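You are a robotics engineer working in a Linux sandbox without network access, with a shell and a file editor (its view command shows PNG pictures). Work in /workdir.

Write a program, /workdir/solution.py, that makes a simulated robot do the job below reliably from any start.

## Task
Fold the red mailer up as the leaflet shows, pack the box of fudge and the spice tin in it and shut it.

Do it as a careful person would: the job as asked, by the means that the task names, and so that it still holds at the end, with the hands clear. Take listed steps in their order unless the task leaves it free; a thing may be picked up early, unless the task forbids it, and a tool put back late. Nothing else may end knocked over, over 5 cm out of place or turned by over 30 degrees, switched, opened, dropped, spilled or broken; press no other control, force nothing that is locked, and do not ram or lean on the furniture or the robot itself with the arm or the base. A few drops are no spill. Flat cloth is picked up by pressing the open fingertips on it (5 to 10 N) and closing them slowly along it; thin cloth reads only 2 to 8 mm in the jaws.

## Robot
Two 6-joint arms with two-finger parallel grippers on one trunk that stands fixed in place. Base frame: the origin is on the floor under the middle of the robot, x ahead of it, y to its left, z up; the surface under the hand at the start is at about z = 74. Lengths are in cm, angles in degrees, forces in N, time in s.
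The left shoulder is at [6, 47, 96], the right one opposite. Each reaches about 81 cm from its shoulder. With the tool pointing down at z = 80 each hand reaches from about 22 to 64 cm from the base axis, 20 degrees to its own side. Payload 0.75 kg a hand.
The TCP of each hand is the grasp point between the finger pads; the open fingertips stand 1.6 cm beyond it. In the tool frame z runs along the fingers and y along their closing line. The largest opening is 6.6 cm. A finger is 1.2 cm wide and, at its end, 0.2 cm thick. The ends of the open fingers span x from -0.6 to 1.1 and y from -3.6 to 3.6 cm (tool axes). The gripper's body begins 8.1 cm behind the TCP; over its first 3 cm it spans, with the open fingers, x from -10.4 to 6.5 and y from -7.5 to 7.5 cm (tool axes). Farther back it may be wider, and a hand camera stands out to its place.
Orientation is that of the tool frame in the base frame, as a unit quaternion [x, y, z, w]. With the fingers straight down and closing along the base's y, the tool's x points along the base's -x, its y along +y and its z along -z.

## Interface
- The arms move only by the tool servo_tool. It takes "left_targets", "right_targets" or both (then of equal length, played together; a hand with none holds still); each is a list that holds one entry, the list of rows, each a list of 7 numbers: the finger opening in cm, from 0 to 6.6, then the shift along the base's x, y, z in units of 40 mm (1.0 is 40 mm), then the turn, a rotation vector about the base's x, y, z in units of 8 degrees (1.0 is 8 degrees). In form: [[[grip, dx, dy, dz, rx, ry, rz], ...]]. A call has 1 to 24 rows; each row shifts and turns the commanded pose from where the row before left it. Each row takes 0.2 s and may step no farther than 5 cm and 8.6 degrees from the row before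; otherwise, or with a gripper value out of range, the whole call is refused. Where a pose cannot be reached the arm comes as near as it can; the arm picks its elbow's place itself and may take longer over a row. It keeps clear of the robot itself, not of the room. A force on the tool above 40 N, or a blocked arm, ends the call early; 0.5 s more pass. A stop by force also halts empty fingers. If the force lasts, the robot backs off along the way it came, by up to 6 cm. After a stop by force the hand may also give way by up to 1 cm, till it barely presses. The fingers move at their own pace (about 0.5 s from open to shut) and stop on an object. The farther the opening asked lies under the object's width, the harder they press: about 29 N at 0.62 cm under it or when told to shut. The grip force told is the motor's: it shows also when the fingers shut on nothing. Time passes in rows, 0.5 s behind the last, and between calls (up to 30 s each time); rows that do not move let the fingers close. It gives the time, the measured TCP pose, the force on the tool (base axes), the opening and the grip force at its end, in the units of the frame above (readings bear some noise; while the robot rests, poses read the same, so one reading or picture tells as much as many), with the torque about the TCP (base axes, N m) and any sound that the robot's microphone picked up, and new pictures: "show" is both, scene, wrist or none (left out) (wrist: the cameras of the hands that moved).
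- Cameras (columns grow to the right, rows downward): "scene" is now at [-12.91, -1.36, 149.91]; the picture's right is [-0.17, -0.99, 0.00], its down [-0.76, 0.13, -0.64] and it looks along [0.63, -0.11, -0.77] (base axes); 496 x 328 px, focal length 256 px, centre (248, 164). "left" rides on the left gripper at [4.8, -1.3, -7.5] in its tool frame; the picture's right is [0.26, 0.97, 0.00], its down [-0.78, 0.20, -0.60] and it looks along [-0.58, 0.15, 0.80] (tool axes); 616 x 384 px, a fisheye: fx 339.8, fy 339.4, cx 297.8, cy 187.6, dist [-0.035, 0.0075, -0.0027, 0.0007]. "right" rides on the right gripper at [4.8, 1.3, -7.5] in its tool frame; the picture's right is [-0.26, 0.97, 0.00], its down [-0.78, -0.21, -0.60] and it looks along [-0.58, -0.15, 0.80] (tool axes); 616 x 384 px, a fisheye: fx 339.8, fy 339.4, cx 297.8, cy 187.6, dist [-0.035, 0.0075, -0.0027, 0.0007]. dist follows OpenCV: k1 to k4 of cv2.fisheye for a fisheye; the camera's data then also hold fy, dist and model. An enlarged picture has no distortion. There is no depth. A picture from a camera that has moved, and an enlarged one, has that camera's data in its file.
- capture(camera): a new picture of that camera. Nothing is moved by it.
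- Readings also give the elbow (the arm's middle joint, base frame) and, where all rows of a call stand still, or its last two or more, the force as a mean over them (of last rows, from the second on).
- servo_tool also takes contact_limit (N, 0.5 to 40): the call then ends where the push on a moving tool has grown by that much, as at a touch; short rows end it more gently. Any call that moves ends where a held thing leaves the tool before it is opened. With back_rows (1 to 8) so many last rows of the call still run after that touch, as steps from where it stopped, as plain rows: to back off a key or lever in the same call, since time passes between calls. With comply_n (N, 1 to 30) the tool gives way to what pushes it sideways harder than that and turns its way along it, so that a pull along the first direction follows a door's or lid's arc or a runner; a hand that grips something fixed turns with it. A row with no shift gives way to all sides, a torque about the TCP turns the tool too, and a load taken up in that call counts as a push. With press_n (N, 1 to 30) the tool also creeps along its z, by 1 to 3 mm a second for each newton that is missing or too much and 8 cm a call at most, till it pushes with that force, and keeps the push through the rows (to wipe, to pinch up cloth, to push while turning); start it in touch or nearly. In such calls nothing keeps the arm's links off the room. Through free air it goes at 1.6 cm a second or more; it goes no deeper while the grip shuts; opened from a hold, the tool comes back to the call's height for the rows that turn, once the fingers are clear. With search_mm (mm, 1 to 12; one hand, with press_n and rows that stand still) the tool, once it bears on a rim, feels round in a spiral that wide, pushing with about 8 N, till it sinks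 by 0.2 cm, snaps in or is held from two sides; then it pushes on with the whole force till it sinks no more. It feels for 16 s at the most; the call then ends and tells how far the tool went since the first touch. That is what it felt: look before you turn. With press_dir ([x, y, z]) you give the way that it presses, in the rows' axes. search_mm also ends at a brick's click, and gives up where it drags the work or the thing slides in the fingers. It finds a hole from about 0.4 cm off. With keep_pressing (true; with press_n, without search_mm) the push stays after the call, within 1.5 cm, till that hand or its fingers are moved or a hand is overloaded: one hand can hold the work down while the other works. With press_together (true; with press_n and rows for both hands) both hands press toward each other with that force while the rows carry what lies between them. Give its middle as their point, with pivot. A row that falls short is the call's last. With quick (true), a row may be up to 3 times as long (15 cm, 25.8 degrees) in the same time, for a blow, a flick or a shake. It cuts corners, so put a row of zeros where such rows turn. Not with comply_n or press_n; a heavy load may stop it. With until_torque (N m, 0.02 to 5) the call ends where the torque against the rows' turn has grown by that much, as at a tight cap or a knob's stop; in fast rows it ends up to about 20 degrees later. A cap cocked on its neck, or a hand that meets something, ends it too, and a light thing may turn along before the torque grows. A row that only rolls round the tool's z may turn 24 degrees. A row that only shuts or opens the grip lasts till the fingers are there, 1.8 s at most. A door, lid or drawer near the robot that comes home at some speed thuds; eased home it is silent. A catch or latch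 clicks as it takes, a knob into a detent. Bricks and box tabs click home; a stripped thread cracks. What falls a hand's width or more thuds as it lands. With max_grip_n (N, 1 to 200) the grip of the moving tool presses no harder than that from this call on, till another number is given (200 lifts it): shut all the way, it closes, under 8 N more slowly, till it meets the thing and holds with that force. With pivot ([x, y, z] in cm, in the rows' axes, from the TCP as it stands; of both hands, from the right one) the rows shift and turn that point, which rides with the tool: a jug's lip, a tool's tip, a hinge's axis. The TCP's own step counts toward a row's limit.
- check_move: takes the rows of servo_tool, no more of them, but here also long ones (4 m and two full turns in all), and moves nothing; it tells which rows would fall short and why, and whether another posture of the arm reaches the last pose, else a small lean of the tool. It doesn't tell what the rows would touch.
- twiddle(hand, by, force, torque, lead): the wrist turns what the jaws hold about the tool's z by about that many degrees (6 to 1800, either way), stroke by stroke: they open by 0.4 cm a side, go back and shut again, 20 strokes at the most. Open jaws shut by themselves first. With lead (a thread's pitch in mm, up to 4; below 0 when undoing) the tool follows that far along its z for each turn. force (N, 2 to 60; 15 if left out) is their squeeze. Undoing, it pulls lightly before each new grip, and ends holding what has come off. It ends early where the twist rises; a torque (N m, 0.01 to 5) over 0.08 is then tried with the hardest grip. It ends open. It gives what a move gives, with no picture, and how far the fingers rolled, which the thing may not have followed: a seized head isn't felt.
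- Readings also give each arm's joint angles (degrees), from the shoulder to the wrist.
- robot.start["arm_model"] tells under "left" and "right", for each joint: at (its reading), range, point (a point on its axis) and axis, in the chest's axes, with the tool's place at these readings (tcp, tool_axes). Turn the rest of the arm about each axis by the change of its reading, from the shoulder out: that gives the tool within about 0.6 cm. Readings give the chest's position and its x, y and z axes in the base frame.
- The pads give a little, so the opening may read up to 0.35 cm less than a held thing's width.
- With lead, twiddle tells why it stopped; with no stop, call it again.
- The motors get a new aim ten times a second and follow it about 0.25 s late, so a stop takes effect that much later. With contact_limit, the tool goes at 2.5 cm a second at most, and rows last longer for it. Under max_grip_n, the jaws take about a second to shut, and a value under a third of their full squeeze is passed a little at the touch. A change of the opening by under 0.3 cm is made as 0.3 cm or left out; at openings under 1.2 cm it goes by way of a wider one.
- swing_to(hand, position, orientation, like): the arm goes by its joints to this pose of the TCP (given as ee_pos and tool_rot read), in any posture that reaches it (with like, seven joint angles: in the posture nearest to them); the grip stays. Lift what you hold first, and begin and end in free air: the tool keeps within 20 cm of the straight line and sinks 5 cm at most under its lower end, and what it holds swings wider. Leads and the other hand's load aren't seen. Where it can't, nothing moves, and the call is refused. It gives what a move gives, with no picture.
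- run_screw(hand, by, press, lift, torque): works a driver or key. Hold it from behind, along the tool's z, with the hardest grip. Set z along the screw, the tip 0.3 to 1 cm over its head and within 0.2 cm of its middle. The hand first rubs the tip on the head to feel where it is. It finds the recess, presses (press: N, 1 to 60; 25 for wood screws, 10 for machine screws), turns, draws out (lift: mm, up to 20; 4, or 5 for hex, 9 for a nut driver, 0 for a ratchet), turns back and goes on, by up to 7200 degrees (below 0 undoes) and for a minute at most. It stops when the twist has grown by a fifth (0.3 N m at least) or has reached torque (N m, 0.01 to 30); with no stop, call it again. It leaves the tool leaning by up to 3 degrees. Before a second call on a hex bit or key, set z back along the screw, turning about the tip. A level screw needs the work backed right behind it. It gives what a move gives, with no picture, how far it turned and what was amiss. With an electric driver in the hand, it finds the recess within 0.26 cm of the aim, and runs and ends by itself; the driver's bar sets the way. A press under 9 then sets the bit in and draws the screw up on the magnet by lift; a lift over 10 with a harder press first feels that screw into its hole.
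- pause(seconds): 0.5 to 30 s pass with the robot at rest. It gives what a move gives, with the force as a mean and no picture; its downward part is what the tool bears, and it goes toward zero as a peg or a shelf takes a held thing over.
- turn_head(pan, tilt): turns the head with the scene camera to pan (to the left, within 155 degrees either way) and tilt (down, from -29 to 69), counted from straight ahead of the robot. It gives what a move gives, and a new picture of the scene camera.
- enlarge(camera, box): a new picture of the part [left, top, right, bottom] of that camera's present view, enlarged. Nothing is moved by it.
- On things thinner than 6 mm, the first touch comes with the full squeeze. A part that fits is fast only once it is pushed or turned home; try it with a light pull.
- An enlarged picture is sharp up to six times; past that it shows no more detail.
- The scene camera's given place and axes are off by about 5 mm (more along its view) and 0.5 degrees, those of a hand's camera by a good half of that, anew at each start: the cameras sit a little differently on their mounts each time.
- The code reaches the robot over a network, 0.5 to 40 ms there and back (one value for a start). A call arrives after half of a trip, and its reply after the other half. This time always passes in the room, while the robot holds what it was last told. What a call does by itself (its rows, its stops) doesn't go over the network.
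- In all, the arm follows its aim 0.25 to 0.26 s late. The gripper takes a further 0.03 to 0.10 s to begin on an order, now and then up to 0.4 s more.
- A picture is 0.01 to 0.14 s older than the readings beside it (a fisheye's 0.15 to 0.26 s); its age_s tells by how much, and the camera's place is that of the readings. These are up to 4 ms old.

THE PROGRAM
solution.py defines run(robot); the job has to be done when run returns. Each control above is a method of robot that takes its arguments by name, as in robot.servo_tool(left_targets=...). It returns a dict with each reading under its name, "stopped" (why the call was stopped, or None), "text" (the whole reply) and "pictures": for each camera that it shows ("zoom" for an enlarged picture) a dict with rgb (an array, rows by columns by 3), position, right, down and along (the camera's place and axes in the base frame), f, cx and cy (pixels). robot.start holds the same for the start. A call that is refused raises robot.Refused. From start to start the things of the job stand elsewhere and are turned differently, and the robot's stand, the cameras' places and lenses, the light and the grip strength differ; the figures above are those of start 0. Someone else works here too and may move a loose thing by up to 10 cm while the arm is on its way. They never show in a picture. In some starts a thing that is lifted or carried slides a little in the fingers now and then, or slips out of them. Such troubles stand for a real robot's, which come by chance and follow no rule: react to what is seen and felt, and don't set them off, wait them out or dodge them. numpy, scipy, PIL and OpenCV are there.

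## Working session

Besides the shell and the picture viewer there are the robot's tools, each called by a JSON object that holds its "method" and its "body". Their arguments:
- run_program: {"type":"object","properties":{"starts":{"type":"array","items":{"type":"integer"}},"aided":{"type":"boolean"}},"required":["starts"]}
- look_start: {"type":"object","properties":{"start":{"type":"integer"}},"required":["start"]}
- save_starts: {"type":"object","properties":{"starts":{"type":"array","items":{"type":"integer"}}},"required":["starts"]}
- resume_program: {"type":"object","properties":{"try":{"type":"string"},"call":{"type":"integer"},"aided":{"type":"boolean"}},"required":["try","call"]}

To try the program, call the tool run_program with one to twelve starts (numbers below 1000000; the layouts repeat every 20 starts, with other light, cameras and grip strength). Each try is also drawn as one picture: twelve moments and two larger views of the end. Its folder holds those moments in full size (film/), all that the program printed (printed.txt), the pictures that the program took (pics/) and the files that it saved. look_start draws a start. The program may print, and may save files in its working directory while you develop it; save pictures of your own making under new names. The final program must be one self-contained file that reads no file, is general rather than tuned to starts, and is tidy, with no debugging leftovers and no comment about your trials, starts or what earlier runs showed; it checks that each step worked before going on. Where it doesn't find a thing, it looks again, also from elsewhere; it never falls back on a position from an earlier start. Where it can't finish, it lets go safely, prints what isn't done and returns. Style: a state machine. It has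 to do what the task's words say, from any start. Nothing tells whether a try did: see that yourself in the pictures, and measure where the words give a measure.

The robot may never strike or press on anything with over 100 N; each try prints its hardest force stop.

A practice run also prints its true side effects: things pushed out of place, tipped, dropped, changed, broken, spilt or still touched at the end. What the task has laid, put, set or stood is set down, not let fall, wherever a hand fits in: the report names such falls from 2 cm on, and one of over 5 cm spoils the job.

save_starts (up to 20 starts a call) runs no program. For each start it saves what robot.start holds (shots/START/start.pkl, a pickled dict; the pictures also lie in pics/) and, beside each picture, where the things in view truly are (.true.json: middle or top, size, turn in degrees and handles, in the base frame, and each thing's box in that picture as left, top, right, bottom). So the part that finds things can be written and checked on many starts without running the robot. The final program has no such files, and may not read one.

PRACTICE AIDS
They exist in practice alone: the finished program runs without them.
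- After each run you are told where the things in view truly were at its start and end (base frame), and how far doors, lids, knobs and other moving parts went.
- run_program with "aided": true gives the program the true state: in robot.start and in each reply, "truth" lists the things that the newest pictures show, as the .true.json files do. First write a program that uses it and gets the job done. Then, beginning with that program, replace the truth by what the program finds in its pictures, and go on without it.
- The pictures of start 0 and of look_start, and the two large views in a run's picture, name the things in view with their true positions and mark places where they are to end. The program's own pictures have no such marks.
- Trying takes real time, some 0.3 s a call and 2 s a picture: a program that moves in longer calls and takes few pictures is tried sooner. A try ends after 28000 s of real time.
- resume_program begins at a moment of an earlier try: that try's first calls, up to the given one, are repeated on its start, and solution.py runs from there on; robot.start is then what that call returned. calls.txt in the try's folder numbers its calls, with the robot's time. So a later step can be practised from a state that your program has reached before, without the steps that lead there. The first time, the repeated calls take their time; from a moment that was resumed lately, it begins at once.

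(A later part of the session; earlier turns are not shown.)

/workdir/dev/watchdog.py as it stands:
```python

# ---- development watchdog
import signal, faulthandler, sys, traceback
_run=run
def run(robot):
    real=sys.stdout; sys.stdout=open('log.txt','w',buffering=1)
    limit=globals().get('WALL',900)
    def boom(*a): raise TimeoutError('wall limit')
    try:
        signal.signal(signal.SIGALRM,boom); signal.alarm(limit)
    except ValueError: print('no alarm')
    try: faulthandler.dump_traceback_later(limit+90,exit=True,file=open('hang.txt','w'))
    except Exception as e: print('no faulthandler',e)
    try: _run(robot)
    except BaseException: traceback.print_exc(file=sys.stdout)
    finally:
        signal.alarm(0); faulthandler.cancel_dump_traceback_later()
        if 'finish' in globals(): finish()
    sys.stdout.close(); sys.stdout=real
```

```bash
cd /workdir && ls -la src dev && wc -l src/*.py && cat dev/build.sh
```

```text
dev:
total 532
drwxr-xr-x 4 agent agent   4096 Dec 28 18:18 .
drwxr-xr-x 9 agent agent   4096 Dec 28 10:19 ..
-rw-r--r-- 1 agent agent   1544 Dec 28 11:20 aid.py
-rw-r--r-- 1 agent agent   2981 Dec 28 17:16 aid2.py
-rwxr-xr-x 1 agent agent    151 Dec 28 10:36 build.sh
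-rw-r--r-- 1 agent agent   2831 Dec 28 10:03 cal1.py
-rw-r--r-- 1 agent agent   2512 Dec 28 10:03 cal2.py
-rw-r--r-- 1 agent agent    559 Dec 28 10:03 cal3.py
-rw-r--r-- 1 agent agent    473 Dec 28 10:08 cal4.py
-rw-r--r-- 1 agent agent   1402 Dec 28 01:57 e1.py
-rw-r--r-- 1 agent agent   2238 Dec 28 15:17 e10.py
-rw-r--r-- 1 agent agent    205 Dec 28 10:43 e11.py
-rw-r--r-- 1 agent agent   1254 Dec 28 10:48 e12.py
-rw-r--r-- 1 agent agent   2689 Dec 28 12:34 e13.py
-rw-r--r-- 1 agent agent   1029 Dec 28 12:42 e14.py
-rw-r--r-- 1 agent agent   2337 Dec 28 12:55 e15.py
-rw-r--r-- 1 agent agent    585 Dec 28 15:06 e16.py
-rw-r--r-- 1 agent agent   1072 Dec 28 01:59 e2.py
-rw-r--r-- 1 agent agent   2092 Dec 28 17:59 e20.py
-rw-r--r-- 1 agent agent    905 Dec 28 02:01 e3.py
-rw-r--r-- 1 agent agent   1007 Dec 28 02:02 e4.py
-rw-r--r-- 1 agent agent   1830 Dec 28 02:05 e5.py
-rw-r--r-- 1 agent agent   1674 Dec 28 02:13 e6.py
-rw-r--r-- 1 agent agent   1633 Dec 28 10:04 e7.py
-rw-r--r-- 1 agent agent   2042 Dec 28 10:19 e8.py
-rw-r--r-- 1 agent agent   3528 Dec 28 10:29 e9.py
-rw-r--r-- 1 agent agent   4291 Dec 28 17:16 fake.py
-rw-r--r-- 1 agent agent   3651 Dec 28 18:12 feas.py
-rw-r--r-- 1 agent agent   1558 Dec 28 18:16 feas2.py
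-rw-r--r-- 1 agent agent   2174 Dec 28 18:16 feas3.py
-rw-r--r-- 1 agent agent    348 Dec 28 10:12 fit1.py
-rw-r--r-- 1 agent agent   1952 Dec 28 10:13 fit2.py
-rw-r--r-- 1 agent agent   2299 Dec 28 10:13 fit3.py
-rwxr-xr-x 1 agent agent    289 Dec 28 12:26 fk.sh
-rw-r--r-- 1 agent agent   1019 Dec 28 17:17 fk2.py
-rw-r--r-- 1 agent agent   1072 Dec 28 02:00 gr.py
-rw-r--r-- 1 agent agent   1913 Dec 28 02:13 kin.py
-rwxr-xr-x 1 agent agent    266 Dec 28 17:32 l.sh
-rw-r--r-- 1 agent agent   3959 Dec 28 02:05 lib0.py
-rwxr-xr-x 1 agent agent    245 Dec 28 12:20 log.sh
-rw-r--r-- 1 agent agent   3466 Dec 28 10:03 model.py
-rw-r--r-- 1 agent agent    619 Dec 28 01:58 mont.py
-rw-r--r-- 1 agent agent   1964 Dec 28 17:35 off.py
-rw-r--r-- 1 agent agent 318341 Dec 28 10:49 plat.pkl
-rw-r--r-- 1 agent agent   1043 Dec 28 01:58 rect.py
drwxr-xr-x 2 agent agent   4096 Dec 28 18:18 src_v44
drwxr-xr-x 2 agent agent  12288 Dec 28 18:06 state
-rw-r--r-- 1 agent agent   1581 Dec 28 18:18 t_room.py
-rw-r--r-- 1 agent agent   1088 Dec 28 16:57 t_sight.py
-rw-r--r-- 1 agent agent   1315 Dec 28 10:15 top.py
-rw-r--r-- 1 agent agent   1222 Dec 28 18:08 top2.py
-rw-r--r-- 1 agent agent   1181 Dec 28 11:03 views.py
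-rw-r--r-- 1 agent agent    754 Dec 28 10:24 watchdog.py

src:
total 116
drwxr-xr-x 2 agent agent  4096 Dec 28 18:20 .
drwxr-xr-x 9 agent agent  4096 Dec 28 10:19 ..
-rw-r--r-- 1 agent agent  7946 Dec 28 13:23 a_core.py
-rw-r--r-- 1 agent agent 10441 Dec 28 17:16 b_arms.py
-rw-r--r-- 1 agent agent  6997 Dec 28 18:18 c_model.py
-rw-r--r-- 1 agent agent 11105 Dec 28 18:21 d_calib.py
-rw-r--r-- 1 agent agent 10111 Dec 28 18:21 d_sight.py
-rw-r--r-- 1 agent agent  4495 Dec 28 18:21 e_eyes.py
-rw-r--r-- 1 agent agent 25482 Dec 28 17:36 h_moves.py
-rw-r--r-- 1 agent agent  7584 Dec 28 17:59 i_pack.py
-rw-r--r-- 1 agent agent  5257 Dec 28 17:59 j_lid.py
-rw-r--r-- 1 agent agent    40 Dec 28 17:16 k_job.py
  217 src/a_core.py
  226 src/b_arms.py
  136 src/c_model.py
  216 src/d_calib.py
  208 src/d_sight.py
   80 src/e_eyes.py
  458 src/h_moves.py
  148 src/i_pack.py
  101 src/j_lid.py
    4 src/k_job.py
 1794 total
#!/bin/bash
cd /workdir; cat src/[a-y]_*.py dev/aid.py dev/aid2.py "$@" dev/watchdog.py > solution.py; python3 -m py_compile solution.py && echo built
```

```bash
cd /workdir && cat src/a_core.py src/b_arms.py
```

```text
import re
from collections import namedtuple
from functools import lru_cache

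import cv2
import numpy as np
from scipy.spatial.transform import Rotation

# --------------------------------------------------------------------------
# Geometry (cm and degrees throughout)
# --------------------------------------------------------------------------
TABLE = 74.0
UP = np.array([0.0, 0.0, 1.0])
HANDS = ("left", "right")


class Trouble(Exception):
    """A step did not go as planned."""


def unit(v):
    v = np.asarray(v, float)
    return v / np.linalg.norm(v)


def sind(a):
    return np.sin(np.radians(a))


def cosd(a):
    return np.cos(np.radians(a))


def wrap(a, period=360.0):
    return (a + period / 2) % period - period / 2


def rot_x(a):
    c, s = cosd(a), sind(a)
    return np.array([[1, 0, 0], [0, c, -s], [0, s, c]])


def rot_y(a):
    c, s = cosd(a), sind(a)
    return np.array([[c, 0, s], [0, 1, 0], [-s, 0, c]])


def rot_z(a):
    c, s = cosd(a), sind(a)
    return np.array([[c, -s, 0], [s, c, 0], [0, 0, 1]])


def from_rotvec(w):
    return cv2.Rodrigues(np.radians(np.asarray(w, float)))[0]


def to_rotvec(R):
    return np.degrees(Rotation.from_matrix(R).as_rotvec())


def robust_fit(misfit, x, doubt, widths):
    """Gauss-Newton steps on misfit(x), with x near zero by `doubt` and misfits beyond `widths` counting less.

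    Returns x, its weight matrix and the misfits.
    """
    doubt = np.asarray(doubt, float)
    for width in widths:
        r = misfit(x)
        J = np.column_stack([(misfit(x + 1e-3 * d) - r) / 1e-3 for d in np.diag(doubt)])
        step = np.zeros(len(x))
        for _ in range(6):
            weight = 1 / (1 + ((r + J @ step) / width) ** 2)
            H = J.T @ (weight[:, None] * J) + np.eye(len(x))
            step = -np.linalg.solve(H, J.T @ (weight * r) + x / doubt)
        x = x + step * doubt
    return x, H / np.outer(doubt, doubt), misfit(x)


def tool_frame(z, y):
    """Tool axes with the fingers along z and closing as nearly along y as can be."""
    z = unit(z)
    y = unit(np.asarray(y, float) - z * (z @ y))
    return np.column_stack([np.cross(y, z), y, z])


def steps_between(a, b, step, turn):
    need = max(np.linalg.norm(b[0] - a[0]) / step, np.linalg.norm(to_rotvec(b[1] @ a[1].T)) / turn)
    return max(1, int(np.ceil(need - 1e-6)))


def through(poses, step=1.0, turn=6.0):
    """Poses (p, R, opening) on straight lines through some poses, the first left out."""
    way = []
    for a, b in zip(poses, poses[1:]):
        n, w = steps_between(a, b, step, turn), to_rotvec(b[1] @ a[1].T)
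        way += [(a[0] + (b[0] - a[0]) * f, from_rotvec(w * f) @ a[1], a[2] + (b[2] - a[2]) * f) for f in np.arange(1, n + 1) / n]
    return way


def moved(pose, shift, opening=None):
    return pose[0] + shift, pose[1], pose[2] if opening is None else opening


# --------------------------------------------------------------------------
# Arm kinematics
# --------------------------------------------------------------------------
MIRROR = {"left": -1.0, "right": 1.0}
SHOULDER = {"left": np.array([6.0, 47.0, 96.0]), "right": np.array([6.0, -47.0, 96.0])}
UPPER_ARM = np.array([6.0, 0.0, 30.0])
FOREARM = 30.0
WRIST_TO_TCP = 20.0
FLANGE = np.array([[0.0, 0, 1], [0, 1, 0], [-1, 0, 0]])
JOINT_RANGE = np.array([[-170, 170], [-100, 66], [16, 172], [-168, 168], [9, 121], [-168, 168]], float)


def arm_chain(hand, q):
    """TCP, tool axes, joint axes and a point on each joint axis."""
    s = MIRROR[hand]
    waist = rot_z(s * q[0])
    upper = waist @ rot_y(q[1])
    fore = upper @ rot_y(q[2] - 90)
    rolled = fore @ rot_x(s * q[3])
    bent = rolled @ rot_y(q[4])
    elbow = SHOULDER[hand] + upper @ UPPER_ARM
    wrist = elbow + FOREARM * fore[:, 0]
    axes = np.array([s * UP, waist[:, 1], waist[:, 1], s * fore[:, 0], rolled[:, 1], s * bent[:, 0]])
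    points = np.array([SHOULDER[hand], SHOULDER[hand], elbow, wrist, wrist, wrist])
    return wrist + WRIST_TO_TCP * bent[:, 0], bent @ rot_x(s * q[5]) @ FLANGE, axes, points


def forward(hand, q):
    return arm_chain(hand, q)[:2]


def inverse(hand, p, R):
    """Joint angles for a pose (elbow up, wrist bent forward), or None if it is too far."""
    s = MIRROR[hand]
    w = p - WRIST_TO_TCP * R[:, 2] - SHOULDER[hand]
    a, d = np.linalg.norm(UPPER_ARM), np.linalg.norm(w)
    if not 10.0 < d < a + FOREARM - 0.01:
        return None
    waist = np.degrees(np.arctan2(w[1], w[0]))
    rise = np.degrees(np.arcsin(w[2] / d))
    upper = rise + np.degrees(np.arccos((a * a + d * d - FOREARM**2) / (2 * a * d)))
    fore = rise - np.degrees(np.arccos((FOREARM**2 + d * d - a * a) / (2 * FOREARM * d)))
    shoulder = np.degrees(np.arctan2(UPPER_ARM[2], UPPER_ARM[0])) - upper
    W = (rot_z(waist) @ rot_y(-fore)).T @ R @ FLANGE.T
    wrist = np.degrees([np.arctan2(W[1, 0], -W[2, 0]), np.arccos(np.clip(W[0, 0], -1, 1)), np.arctan2(W[0, 1], W[0, 2])])
    return np.array([s * waist, shoulder, 90 - fore - shoulder, s * wrist[0], wrist[1], s * wrist[2]])


def joint_margin(q):
    """Degrees left to the nearest end of the joints' working ranges."""
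    return -99.0 if q is None else float(min((q - JOINT_RANGE[:, 0]).min(), (JOINT_RANGE[:, 1] - q).min()))


# --------------------------------------------------------------------------
# The shape of a hand, for keeping clear
# --------------------------------------------------------------------------
OPEN, SHUT = 6.6, 0.0
TIP = np.array([0.25, 0.0, 1.6])
PLATFORM_EDGE, PLATFORM_TOP = 17.0, 83.3


def hand_boxes(opening):
    """(low corner, high corner) of the boxes that make up a hand, in tool axes."""
    boxes = [((-2.3, -7.5, -10.2), (2.3, 7.5, -7.6)), ((-12.0, -2.4, -13.5), (-2.3, 2.4, -8.6)),
             ((2.3, -2.6, -10.0), (6.5, 2.6, -7.0)), ((-3.0, -3.0, -23.0), (3.0, 3.0, -10.2))]
    for low, high, half, thick in ((0.4, 1.6, 0.8, 0.45), (-1.4, 0.4, 1.3, 1.05), (-3.2, -1.4, 1.9, 1.7), (-7.6, -3.2, 2.6, 2.3)):
        boxes.append(((0.25 - half, opening / 2, low), (0.25 + half, opening / 2 + thick, high)))
        boxes.append(((0.25 - half, -opening / 2 - thick, low), (0.25 + half, -opening / 2, high)))
    return np.array(boxes)


@lru_cache(maxsize=None)
def hand_points(opening):
    """Points along the edges of a hand's boxes."""
    points = []
    for low, high in hand_boxes(opening):
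        grid = np.stack(np.meshgrid(*[np.linspace(a, b, 2 + int((b - a) / 2.2)) for a, b in zip(low, high)]), -1).reshape(-1, 3)
        points.append(grid[((grid == low) | (grid == high)).sum(1) >= 2])
    return np.concatenate(points)


def hand_cloud(pose):
    return pose[0] + hand_points(round(float(pose[2]), 1)) @ pose[1].T


def distance_to_hand(points, pose):
    """Distance of the nearest of some points from a hand at (p, R, opening); below 0 inside it."""
    boxes = hand_boxes(pose[2])
    local = ((points - pose[0]) @ pose[1])[:, None]
    gap = np.maximum(boxes[:, 0] - local, local - boxes[:, 1])
    return float((np.linalg.norm(np.maximum(gap, 0), axis=-1) + np.minimum(gap.max(-1), 0)).min())


def hands_gap(a, b):
    return min(distance_to_hand(hand_cloud(a), b), distance_to_hand(hand_cloud(b), a))


def platform_gap(pose):
    cloud = hand_cloud(pose)
    return float(np.maximum(cloud[:, 0] - PLATFORM_EDGE, cloud[:, 2] - PLATFORM_TOP).min())


def hand_frame(lean, closing, camera):
    """Tool axes for a hand that leans by the level vector `lean` (degrees), its fisheye on the side `camera`."""
    angle = np.linalg.norm(lean)
    R = tool_frame(-UP * cosd(angle) - np.asarray(lean) / max(angle, 1e-9) * sind(angle), closing)
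    return R if R[:, 0] @ camera > 0 else R @ rot_z(180)


def tips_at(point, R, opening=SHUT, finger=None):
    """The pose with the fingertips' middle at a point, or the pad's tip of the finger on the side `finger`."""
    tip = TIP if finger is None else TIP + [0, np.sign(R[:, 1] @ finger) * opening / 2, 0]
    return point - R @ tip, R, opening


# --------------------------------------------------------------------------
# Moving the soft arms precisely
# --------------------------------------------------------------------------
STICTION = np.array([0.15, 0.96, 0.40, 0.22, 0.27, 0.21])
CREEP = np.array([0.1, 0.04, 0.14, 0.25, 0.4, 0.5])
ROW_SHIFT, ROW_TURN = 4.9, 8.4
BODY_MARGIN = 1.0


def sag(hand, q):
    """How far gravity draws each joint from its aim."""
    _, R, axes, points = arm_chain(hand, q)
    lever = np.cross(-UP, axes)
    upper, fore, tool = lever @ (points[2] - points[1]) / 30, lever @ (points[3] - points[2]) / 30, lever @ R[:, 2]
    return np.array([0, 0.67 * upper[1] + 0.98 * fore[1], 0.35 * fore[2], 0.43 * tool[3], 0.47 * tool[4], 0])


class Arm:
    """One arm: what it was told, where it is, and what its readings are off by."""

    def __init__(self, hand, reading):
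        self.hand = hand
        self.zero, self.base, self.tool, self.mount = np.zeros(6), np.zeros(3), np.zeros(3), np.zeros(6)
        self.lag = np.zeros(6)
        self.sent = (np.array(reading[hand + "_ee_pos"]), Rotation.from_quat(reading[hand + "_tool_rot"]).as_matrix())
        self.time = reading["t"]
        self.read(reading)
        self.grip = min(OPEN, self.width)
        self.goal = self.q.copy()
        self.learn()

    def read(self, reading):
        self.read_pose = (np.array(reading[self.hand + "_ee_pos"]),
                          Rotation.from_quat(reading[self.hand + "_tool_rot"]).as_matrix())
        q = inverse(self.hand, *self.read_pose)
        self.q = np.delete(reading[self.hand + "_joint angles"], 2) if q is None else q
        self.force = np.array(reading[self.hand + "_wrist_force"])
        self.width = reading[self.hand + "_grip_width"]

    def place(self, q):
        """Where the tool truly is when the joints read q."""
        p, R = forward(self.hand, q + self.zero)
        return p + self.base + R @ self.tool, R

    def joints(self, p, R):
        """What the joints read when the tool truly is at a pose, or None."""
        q = inverse(self.hand, p - self.base - R @ self.tool, R)
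        return None if q is None else q - self.zero

    def camera(self, picture, q):
        """A picture of this hand's camera, with the camera's true place."""
        local, (p, R) = shifted(in_axes(picture, *forward(self.hand, q)), self.mount), self.place(q)
        return in_axes(local, -R.T @ p, R.T)

    @property
    def pose(self):
        return *self.place(self.q), self.grip

    @property
    def tips(self):
        p, R, _ = self.pose
        return p + R @ TIP

    @property
    def target(self):
        """Where the tool was last meant to go."""
        return *self.place(self.goal), self.grip

    def learn(self):
        """With the hand in free air: note the offset between commands and the motors' aim."""
        p, R = forward(self.hand, self.q - self.lag - sag(self.hand, self.q))
        self.offset = (p - self.sent[0], self.sent[1].T @ R)

    def halt(self, grip):
        """After a stop, the motors aim at where the arm stands."""
        self.goal, self.grip = self.q.copy(), grip
        self.lag = np.clip(-sag(self.hand, self.q), -STICTION, STICTION)
        self.learn()

    def rest(self, until):
        """Standing joints creep toward their aim."""
        eased = self.lag * np.exp(-CREEP * max(0.0, until - self.time))
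        self.goal = self.goal + eased - self.lag
        self.lag, self.time = eased, until

    def solve(self, p, R):
        q = self.joints(p, R)
        if joint_margin(q) < -2:
            raise Trouble(f"the {self.hand} hand cannot reach {np.round(p, 1)}")
        return q

    def can_reach(self, poses, margin=2.0):
        """Whether the joints and the robot's own body let the hand get to all these poses."""
        for p, R, opening in poses:
            q = self.joints(p, R)
            if joint_margin(q) < margin or platform_gap((*forward(self.hand, q), opening)) < BODY_MARGIN:
                return False
        return True

    def joint_way(self, pose, start=None, step=4.0, turn=7.0):
        """Poses on the way there by the joints."""
        a, b = self.goal if start is None else self.solve(*start[:2]), self.solve(*pose[:2])
        probe = [self.place(a + (b - a) * k / 8) for k in range(9)]
        n = 8 * max(max(np.linalg.norm(y[0] - x[0]) / step, np.linalg.norm(to_rotvec(y[1] @ x[1].T)) / turn)
                    for x, y in zip(probe, probe[1:]))
        n = max(1, int(np.ceil(max(n, np.abs(b - a).max() / 12))))
        return [(*self.place(a + (b - a) * k / n), pose[2]) for k in range(1, n + 1)]

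    def aims(self, poses):
        """Commanded poses that lead the joints by their friction; the first only takes up the slack."""
        joints = [self.solve(*pose[:2]) for pose in poses]
        out = []
        for k, q in enumerate(joints):
            step = q - self.goal
            self.lag = np.where(np.abs(step) > 0.02, -np.sign(step) * STICTION, self.lag)
            for aim in ([self.goal, q] if k == 0 else [q]):
                p, R = forward(self.hand, aim - self.lag - sag(self.hand, aim))
                out.append((p - self.offset[0], R @ self.offset[1].T))
            self.goal = q
        return out


class Rig:
    """Both arms and the cameras."""

    def __init__(self, robot):
        self.robot = robot
        self.reply, self.time = robot.start, robot.start["t"]
        self.arms = {hand: Arm(hand, robot.start) for hand in HANDS}
        self.clicks = 0

    def __getitem__(self, hand):
        return self.arms[hand]

    def call(self, tool, **arguments):
        self.reply = getattr(self.robot, tool)(**arguments)
        self.clicks += sum(line.count("click") for line in self.reply["text"].split("\n") if line.startswith("heard"))
        if "left_ee_pos" in self.reply:
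            self.time = self.reply["t"]
            for arm in self.arms.values():
                arm.read(self.reply)
        return self.reply

    def check(self, ways):
        """Refuse ways that are out of reach or bring the hands into each other."""
        for hand, way in ways.items():
            for pose in way:
                self[hand].solve(*pose[:2])
        limit = min(0.2, hands_gap(self["left"].pose, self["right"].pose) - 0.2)
        for k in range(max(map(len, ways.values()))):
            if hands_gap(*[ways[hand][k] if hand in ways else self[hand].pose for hand in HANDS]) < limit:
                raise Trouble("the hands would meet")

    def follow(self, ways, free=False, settle=0, carrying=False, **options):
        """Lead the hands through lists of true poses (p, R, opening), one pose a row.

        free says that the hands end in free air. Returns why the motion was stopped, or None.
        """
        count = max(map(len, ways.values()))
        ways = {hand: list(way) + [way[-1]] * (count - len(way) + settle) for hand, way in ways.items()}
        self.check(ways)
        aims, grips, rows, steps = {}, {}, {hand: [] for hand in ways}, []
        for hand, way in ways.items():
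            self[hand].rest(self.time)
            aims[hand], grips[hand] = self[hand].aims(way), [self[hand].grip] + [pose[2] for pose in way]
        for k in range(count + settle + 1):
            parts = max(steps_between(self[h].sent, aims[h][k], ROW_SHIFT, ROW_TURN) for h in ways)
            steps += [k] * parts
            for hand in ways:
                arm, (p, R) = self[hand], aims[hand][k]
                row = [grips[hand][k], *((p - arm.sent[0]) / 4 / parts), *(to_rotvec(R @ arm.sent[1].T) / 8 / parts)]
                rows[hand] += [[float(x) for x in row]] * parts
                arm.sent, arm.grip = (p, R), grips[hand][k]
        size, show = int(np.ceil(len(steps) / np.ceil(len(steps) / 24))), options.pop("show", None)
        for first in range(0, len(steps), size):
            batch = {hand + "_targets": [rows[hand][first:first + size]] for hand in ways}
            if show and first + size >= len(steps):
                batch["show"] = show
            reply = self.call("servo_tool", **batch, **options)
            stopped = reply["stopped"] or ("a move fell short" if "out of reach" in reply["text"] else None)
            if stopped:
                row = re.search(r"row (\d+)", stopped)
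                done = steps[min(first + (int(row[1]) - 1 if row else 0), len(steps) - 1)]
                for hand in ways:
                    self[hand].halt(grips[hand][done])
                if "held thing" in stopped and not carrying:
                    done = min(max(1, done - 1), count + settle - 1)
                    return self.follow({hand: way[done:] for hand, way in ways.items()}, free, **options) if done else None
                if "contact_limit" not in options:
                    raise Trouble(stopped)
                break
        for hand in ways:
            arm = self[hand]
            arm.time = self.time
            if free or options.get("press_n"):
                arm.goal = arm.q.copy()
                arm.learn()
        return self.reply["stopped"]

    def line(self, hand, *poses, step=1.0, turn=6.0, **options):
        """Straight lines from pose to pose."""
        return self.follow({hand: through([self[hand].target, *poses], step, turn)}, **options)

    def travel(self, goals, **options):
        """Through free air by the joints."""
        return self.follow({hand: self[hand].joint_way(pose) for hand, pose in goals.items()}, free=True, **options)

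    def press(self, hand, force, direction=-UP, rows=6, **options):
        """Creep along a direction until the hand pushes with this force."""
        arm = self[hand]
        self.call("servo_tool", **{hand + "_targets": [[[float(arm.grip)] + [0.0] * 6] * rows]},
                  press_n=force, press_dir=[float(x) for x in direction], **options)
        arm.goal, arm.time = arm.q.copy(), self.time
        arm.learn()
        return self.reply["stopped"]

    def nudge(self, hand, shift):
        """Move a hand's command by a small step, whatever holds the hand back."""
        arm = self[hand]
        rows = [[float(x) for x in (arm.grip, *(shift / 8), 0, 0, 0)]] * 2
        stopped = self.call("servo_tool", **{hand + "_targets": [rows]})["stopped"]
        arm.sent, arm.goal, arm.time = (arm.sent[0] + shift, arm.sent[1]), arm.q.copy(), self.time
        if stopped:
            arm.halt(arm.grip)
            raise Trouble(stopped)
```

```bash
cd /workdir && cat src/c_model.py src/d_calib.py
```

```text
# --------------------------------------------------------------------------
# The mailer: panels of the blank in its own axes (u across, v toward the lid)
# --------------------------------------------------------------------------
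CARD = 0.28
SIDES = {"L": -1.0, "R": 1.0}


def build_panels():
    """name: (parent, point on the crease, crease axis, outline)."""

    def both(half):
        return half + [(-u, v) for u, v in half[::-1]]

    panels = {
        "base": (None, None, None, both([(8.83, -5.4), (8.83, 5.4)])),
        "front": ("base", (0, -5.4), (-1, 0), both([(0.4, -10.85), (0.85, -11.2), (1.1, -11.9), (8.48, -11.9), (8.48, -5.4)])),
        "back": ("base", (0, 5.4), (1, 0), both([(8.48, 5.4), (8.48, 11.9)])),
        "lid": ("back", (0, 11.9), (1, 0), both([(7.75, 11.9), (7.75, 22.38)])),
        "flap": ("lid", (0, 22.38), (1, 0),
                 both([(7.25, 22.38), (7.25, 26.1), (7.05, 27.0), (6.6, 27.65), (5.95, 28.1), (5.1, 28.28)])),
    }
    ear = [(8.48, 5.75), (13.1, 5.75), (13.45, 6.1), (13.45, 10.1), (11.0, 11.55), (8.48, 11.65)]
    wing = [(7.75, 12.2), (8.6, 12.35), (9.7, 12.85), (11.0, 13.85), (12.2, 15.1), (13.3, 16.55), (13.3, 19.8), (7.75, 21.75)]
    for side, s in SIDES.items():
        for name, parent, outline in (
            ("back ear", "back", ear),
            ("front ear", "front", [(u, -v) for u, v in ear]),
            ("outer", "base", [(8.83, -5.52), (15.33, -5.52), (15.33, 5.52), (8.83, 5.52)]),
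            ("top", "outer " + side, [(15.33, -5.12), (16.02, -5.12), (16.02, 5.12), (15.33, 5.12)]),
            ("inner", "top " + side, [(16.02, -5.12), (22.28, -4.85), (22.28, 4.85), (16.02, 5.12)]),
            ("wing", "lid", wing),
        ):
            panels[f"{name} {side}"] = (parent, (s * outline[0][0], 0), (0, -s), [(s * u, v) for u, v in outline])
    return panels


PANELS = build_panels()


def outline_edges(outline):
    """(start, end, outward normal) of each edge of an outline."""
    outline = np.array(outline, float)
    turn = np.sign(cv2.contourArea(outline.astype("f4"), True))
    return [(a, b, turn * unit([b[1] - a[1], a[0] - b[0]])) for a, b in zip(outline, np.roll(outline, -1, 0))]


def edge_samples(step=0.45):
    """Panel number, place and outward normal of points along all panels' edges, the tabs left out."""
    rows = [(k, *(a + (b - a) * f), 0.0, *normal, 0.0)
            for k, panel in enumerate(PANELS.values()) for a, b, normal in outline_edges(panel[3])
            for count in [max(1, int(np.linalg.norm(b - a) / step))] for f in (np.arange(count) + 0.5) / count]
    rows = np.array([row for row in rows if not (abs(row[1]) > 22 and 1.5 < abs(row[2]) < 4.2)])
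    return rows[:, 0].astype(int), rows[:, 1:4], rows[:, 4:]


def outline_grid(outline, step=0.8):
    """Points spread over a panel and along its edges."""
    outline = np.array(outline, "f4")
    grid = np.stack(np.meshgrid(*[np.linspace(a, b, 2 + int((b - a) / step)) for a, b in zip(outline.min(0), outline.max(0))]), -1)
    inside = [p for p in grid.reshape(-1, 2).tolist() if cv2.pointPolygonTest(outline, p, True) > -0.01]
    return np.pad(np.concatenate([inside, outline]), ((0, 0), (0, 1)))


EDGE_PANEL, EDGE_POINT, EDGE_NORMAL = edge_samples()
PANEL_GRID = {name: outline_grid(panel[3]) for name, panel in PANELS.items()}
PANEL_BOUNDS = [np.array([(*normal, -normal @ a) for a, _, normal in outline_edges(cv2.convexHull(np.array(panel[3], "f4"))[:, 0])])
                for panel in PANELS.values()]


class Mailer:
    """Where the mailer lies and how far each crease is folded."""

    def __init__(self, x, y, yaw, angles=None):
        self.x, self.y, self.yaw = x, y, yaw
        self.angles = dict.fromkeys(PANELS, 0.0) | (angles or {})

    @property
    def axes(self):
        return rot_z(self.yaw)

    def at(self, u, v, height=0.0):
        return np.array([self.x, self.y, TABLE]) + self.axes @ [u, v, height]

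    def changed(self, shift=(0.0, 0.0, 0.0), angles=None):
        return Mailer(self.x + shift[0], self.y + shift[1], self.yaw + shift[2], self.angles | (angles or {}))

    def panel_poses(self):
        """For each panel, (R, t) that take its flat mid-plane points to the base frame."""
        poses = {}
        for name, (parent, point, axis, _) in PANELS.items():
            if parent is None:
                poses[name] = (self.axes, self.at(0, 0, CARD / 2))
            elif self.angles[name] == 0:
                poses[name] = poses[parent]
            else:
                R, t = poses[parent]
                fold, crease = from_rotvec(self.angles[name] * np.array([*axis, 0.0])), np.array([*point, 0.0])
                poses[name] = (R @ fold, t + R @ (crease - fold @ crease))
        return poses

    def corners(self):
        """The corners of each panel."""
        return [np.pad(PANELS[name][3], ((0, 0), (0, 1))) @ R.T + t for name, (R, t) in self.panel_poses().items()]

    def edges(self, eye, which=slice(None)):
        """Points, tangents and outward normals of the panels' edges, on the faces turned to an eye."""
        R, t = (np.array(part)[EDGE_PANEL[which]] for part in zip(*self.panel_poses().values()))
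        points, normals = np.einsum("nij,nj->ni", R, EDGE_POINT[which]) + t, np.einsum("nij,nj->ni", R, EDGE_NORMAL[which])
        face = R[:, :, 2] * np.sign(((eye - points) * R[:, :, 2]).sum(1, keepdims=True))
        return points + face * CARD / 2, np.cross(face, normals), normals

    def ray_hits(self, eye, points):
        """For each panel and ray from an eye through a point: where they meet (1 is at the point), or infinity."""
        hits = []
        for (R, t), bounds in zip(self.panel_poses().values(), PANEL_BOUNDS):
            origin, rays = (eye - t) @ R, (points - eye) @ R
            reach = (np.sign(origin[2]) * CARD / 2 - origin[2]) / (rays[:, 2] + 1e-12)
            inside = ((origin[:2] + reach[:, None] * rays[:, :2]) @ bounds[:, :2].T + bounds[:, 2]).max(1) <= 0
            hits.append(np.where(inside & (reach > 0), reach, np.inf))
        return np.array(hits)

    def silhouette(self, eye):
        """Which edge points have no other panel just beyond them, as seen from an eye."""
        points, tangents, normals = self.edges(eye)
        across = np.cross(points - eye, tangents)
        across /= np.linalg.norm(across, axis=1, keepdims=True)
        slant = (across * normals).sum(1, keepdims=True)
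        free = np.isinf(self.ray_hits(eye, points + 0.4 * np.sign(slant) * across)).all(0)
        return np.flatnonzero(free & (np.abs(slant[:, 0]) > 0.15))

    def clearance(self, poses, panels=None):
        """How near a hand comes, in any of some poses, to the panels that stand up."""
        points = [PANEL_GRID[name] @ R.T + t for name, (R, t) in self.panel_poses().items()
                  if R[2, 2] < 0.95 and (panels is None or name in panels)]
        return min(distance_to_hand(np.concatenate(points), pose) for pose in poses) - CARD / 2 if points else np.inf

# --------------------------------------------------------------------------
# Cameras and calibration against the flat blank
# --------------------------------------------------------------------------
def project(camera, points):
    """Pixel places of points."""
    d = np.asarray(points) - camera["position"]
    x, y, z = d @ camera["right"], d @ camera["down"], d @ camera["along"]
    if camera.get("model") == "fisheye":
        r = np.hypot(x, y) + 1e-9
        angle = np.arctan2(r, z)
        scale = angle * np.polyval([*camera["dist"][::-1], 1.0], angle * angle) / r
        return np.stack([camera["cx"] + camera["f"] * x * scale, camera["cy"] + camera["fy"] * y * scale], -1) - 0.5
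    z = np.maximum(z, 1e-3)
    return np.stack([camera["cx"] + camera["f"] * x / z, camera["cy"] + camera["f"] * y / z], -1) - 0.5


def shifted(camera, x):
    """The camera moved by x[:3] and turned about its own place by the rotation vector x[3:]."""
    R = from_rotvec(x[3:])
    return {**camera, "position": np.asarray(camera["position"]) + x[:3],
            **{axis: R @ np.asarray(camera[axis]) for axis in ("right", "down", "along")}}


def in_axes(camera, p, R):
    """The camera as given in the axes R that stand at p."""
    return {**camera, "position": R.T @ (camera["position"] - p), **{axis: R.T @ camera[axis] for axis in ("right", "down", "along")}}


def sample(image, xy):
    return cv2.remap(image, xy[..., 0].astype("f4"), xy[..., 1].astype("f4"), cv2.INTER_LINEAR,
                     borderMode=cv2.BORDER_CONSTANT, borderValue=np.nan)


def is_red(rgb):
    return (rgb[..., 0] - rgb[..., 1] > 0.22 * (rgb[..., 0] + rgb[..., 1] + 20)) & (rgb[..., 2] > 0.55 * rgb[..., 1])


def is_green(rgb):
    return (rgb[..., 1] > 1.06 * rgb[..., 0]) & (rgb[..., 1] > 0.92 * rgb[..., 2]) & (rgb[..., 1] > 45)


def is_hand(rgb):
    return (np.ptp(rgb, axis=-1) < 0.3 * rgb.max(-1) + 6) & (rgb.max(-1) < 125) & ~is_green(rgb)


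def is_backdrop(rgb):
    return (rgb[..., 0] - rgb[..., 1] < 0.08 * (rgb[..., 0] + rgb[..., 1] + 20)) & ~is_hand(rgb)


def redness(rgb):
    return ((rgb[..., :1] - rgb[..., 1:2]) / (rgb[..., :1] + rgb[..., 1:2] + 20)) * 150


def smoothed(picture, gains=1.0):
    return {**picture, **{key: np.array(picture[key], float) for key in ("position", "right", "down", "along")},
            "image": cv2.GaussianBlur((picture["rgb"] * gains).astype("f4"), (0, 0), 0.7)}


def find_edges(camera, points, tangents, outward, reach, inside, outside, measure=None):
    """Search across some edges for a step from one kind of colour to another.

    Returns which of the points have one, where it lies in the picture, and the direction across it.
    """
    start = project(camera, points)
    along = project(camera, points + 0.02 * tangents) - start
    across = np.stack([along[:, 1], -along[:, 0]], 1) / (np.linalg.norm(along, axis=1, keepdims=True) + 1e-9)
    across *= np.sign(((project(camera, points + 0.02 * outward) - start) * across).sum(1, keepdims=True))
    steps = np.arange(-reach - 3, reach + 3.1, 0.5)
    colours = sample(camera["image"], start[:, None] + steps[None, :, None] * across[:, None])
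    values = measure(colours) if measure else colours
    k = np.arange(len(steps) - 12)
    score = np.nan_to_num(np.linalg.norm(values[:, k + 8] - values[:, k + 4], axis=-1))
    score *= inside(colours[:, k]) * outside(colours[:, k + 12]) * np.exp(-0.5 * (steps[k + 6] / (0.8 * reach)) ** 2)
    found = np.flatnonzero(score.max(1) > 6)
    best = score.argmax(1)[found]
    part = values[found[:, None], best[:, None] + np.arange(13)]
    rise = part[:, :1] - part[:, -1:]
    share = np.clip(((part - part[:, -1:]) * rise).sum(-1) / ((rise * rise).sum(-1) + 1e-9), 0, 1)
    return found, start[found] + (steps[best] + 0.5 * (np.nansum(share, 1) - 0.5))[:, None] * across[found], across[found]


def fit_to_edges(camera, rim, reaches, doubt, *colours):
    """The shift of a camera that lays a rim (points, tangents, outward) on its edges, and the fit's weight matrix."""
    x = np.zeros(6)
    for reach in reaches:
        found, edge, across = find_edges(shifted(camera, x), *rim, reach, *colours)
        if len(found) < 28:
            return None
        blur = max(0.5, reach / 10)
        x, weight, errors = robust_fit(lambda y: ((project(shifted(camera, y), rim[0][found]) - edge) * across).sum(1) / blur,
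                                       x, doubt, (4, 2))
    return (x, weight) if np.median(np.abs(errors)) < 1.4 else None


def finger_rim():
    """The edges of the open fingers' ends, in tool axes."""
    rim = []
    for s in (-1, 1):
        for start, way, outward, lengths in (
            ((-0.08, 3.3, 1.6), (1, 0, 0), (0, 0, 1), np.linspace(0.2, 0.85, 6)),
            ((-0.1, 3.3, 1.6), (-0.36, 0.1, -1), (-1, 0, 0), np.linspace(0.3, 4.5, 12)),
            ((0.86, 3.6, 1.6), (0.203, 0.43, -1), (1, 0, 0), np.linspace(0.4, 3.0, 8)),
        ):
            rim += [np.array([np.add(start, np.multiply(way, d)), way, outward]) * [1, s, 1] for d in lengths]
    return tuple(np.swapaxes(rim, 0, 1))


def find_mount(hand, views):
    """How a hand's camera sits on its mount, from the open fingers in its pictures."""
    fits = [fit_to_edges(in_axes(picture, *forward(hand, q)), finger_rim(), (24, 16, 10, 6, 4, 3),
                         [0.25] * 3 + [0.25] * 3, is_hand, lambda rgb: ~is_hand(rgb)) for q, picture in views]
    fits = [fit[0] for fit in fits if fit is not None]
    return np.median(fits, 0) if fits else np.zeros(6)


def fit_to_blank(camera, blank, reaches=(45, 40, 30, 20, 12, 8, 5, 4, 4), doubt=(3, 3, 3, 6, 6, 6)):
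    rim = blank.edges(camera["position"], blank.silhouette(camera["position"]))
    return fit_to_edges(camera, rim, reaches, doubt, is_red, is_green, redness)


def camera_change(camera, other):
    """The shift that takes one camera's place and axes to another's."""
    axes = [np.column_stack([c[axis] for axis in ("right", "down", "along")]) for c in (camera, other)]
    return np.r_[other["position"] - camera["position"], to_rotvec(axes[1] @ axes[0].T)]


def calibrate(rig, views, blank):
    """Find the arms' errors, the scene camera's error and the blank's place from (camera name, joints, picture) views.

    Returns the blank, the scene camera's shift and how many views of each camera agree with them.
    """
    fitted = []
    for name, q, picture in views:
        fit = fit_to_blank(picture, blank, *([(24, 16, 12, 8, 5, 4), [2.0] * 6] if name == "scene" else []))
        if fit is not None:
            spread = 2 * np.linalg.inv(fit[1]) + np.diag([0.03**2] * 3 + [0.1**2] * 3)
            fitted.append((name, q, picture, fit[0], np.linalg.cholesky(np.linalg.inv(spread)).T))
    mounts = {hand: find_mount(hand, [view[1:] for view in views if view[0] == hand]) for hand in HANDS}
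    doubt = np.r_[np.tile([0.7, 0.7, 0.7, 2.5, 2.5, 3] + [0.3] * 3 + [0.15] * 3 + [0.15] * 3, 2), [0.5] * 6, 2.0, 2.0, 3.0]

    def misfit(x):
        for hand, own in zip(HANDS, (x[:15], x[15:30])):
            rig[hand].zero, rig[hand].base, rig[hand].tool = own[:6], own[6:9], own[9:12]
            rig[hand].mount = mounts[hand] + np.r_[0, 0, 0, own[12:]]
        out, turn = [], rot_z(x[38])
        for name, q, picture, seen, weight in fitted:
            camera = shifted(picture, x[30:36]) if name == "scene" else rig[name].camera(picture, q)
            camera = in_axes(camera, blank.at(0, 0) + [x[36], x[37], 0] - turn @ blank.at(0, 0), turn)
            out.append(weight @ (camera_change(picture, camera) - seen))
        return np.concatenate(out)

    x, _, errors = robust_fit(misfit, np.zeros(39), doubt, (100, 10, 3))
    errors = np.abs(errors).reshape(-1, 6).max(1)
    good = {name: sum(f[0] == name and e < 6 for f, e in zip(fitted, errors)) for name in (*HANDS, "scene")}
    return blank.changed(x[36:]), x[30:36], good


def track(mailer, cameras, doubts, slack, loose):
    """Fit the mailer's silhouette to some pictures.

    doubts: how far each camera may be off; slack: how far the mailer may have moved (cm);
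    loose: how far some creases may be off. Returns the mailer, each camera's shift and its count of fitting edge points.
    """
    names, first = list(loose), 3 + len(loose)
    doubt = np.concatenate([[slack, slack, 5 * slack], list(loose.values()), *doubts])

    def state(y):
        return (mailer.changed(y[:3], {name: mailer.angles[name] + d for name, d in zip(names, y[3:])}),
                [shifted(camera, shift) for camera, shift in zip(cameras, y[first:].reshape(-1, 6))])

    def misfit(y):
        m, seen = state(y)
        return np.concatenate([((project(camera, m.edges(camera["position"], which)[0]) - edge) * across).sum(1) / blur
                               for camera, (which, edge, across) in zip(seen, matches)])

    x = np.zeros(len(doubt))
    for reach in [r for r in (2.4, 1.8, 1.3, 0.9, 0.6, 0.4, 0.25, 0.15, 0.15) if r <= max(0.6, 1.5 * slack)]:
        m, seen = state(x)
        matches, blur = [], max(1.0, 4 * reach)
        for camera in seen:
            which = m.silhouette(camera["position"])
            rim = m.edges(camera["position"], which)
            pixels = reach * camera["f"] / np.percentile(np.linalg.norm(rim[0] - camera["position"], axis=1), 25)
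            found, edge, across = find_edges(camera, *rim, int(np.clip(pixels, 3, 45)), is_red, is_backdrop, redness)
            matches.append((which[found], edge, across))
        x, _, errors = robust_fit(misfit, x, doubt, (1.5,))
    errors = np.split(np.abs(errors), np.cumsum([len(match[0]) for match in matches]))
    return state(x)[0], x[first:].reshape(-1, 6), [int((e < 1.5).sum()) for e in errors[:-1]]


def covered(mailer, camera):
    """Which pixels of a picture the mailer would fill."""
    mask, points = np.zeros(camera["image"].shape[:2], np.uint8), mailer.edges(camera["position"])[0]
    pixels = np.round(4 * np.clip(project(camera, points), -2000, 3000)).astype(np.int32)
    ahead = (points - camera["position"]) @ camera["along"] > 0.5
    for k in range(len(PANELS)):
        if (ahead & (EDGE_PANEL == k)).sum() > 2:
            cv2.fillPoly(mask, [pixels[ahead & (EDGE_PANEL == k)]], 1, shift=2)
    return mask


def scan(mailer, cameras, name, span):
    """The mailer with one crease at the angle, within a span, at which it best fills the red of some pictures."""
    votes = [is_red(camera["image"]) * 1.0 - is_backdrop(camera["image"]) for camera in cameras]
    angles = mailer.angles[name] + np.arange(-span, span + 1, 2.5)
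    options = [mailer.changed(angles={name: angle}) for angle in angles[angles > -4]]
    return max(options, key=lambda m: sum(vote[covered(m, camera) > 0].sum() for vote, camera in zip(votes, cameras))
               - 3 * abs(m.angles[name] - mailer.angles[name]))


def mismatch(mailer, camera):
    """The share of the mailer's expected picture in which the table is seen instead."""
    mask = covered(mailer, camera) > 0
    red, green = is_red(camera["image"])[mask].sum(), is_green(camera["image"])[mask].sum()
    return green / (red + green + 1)
```

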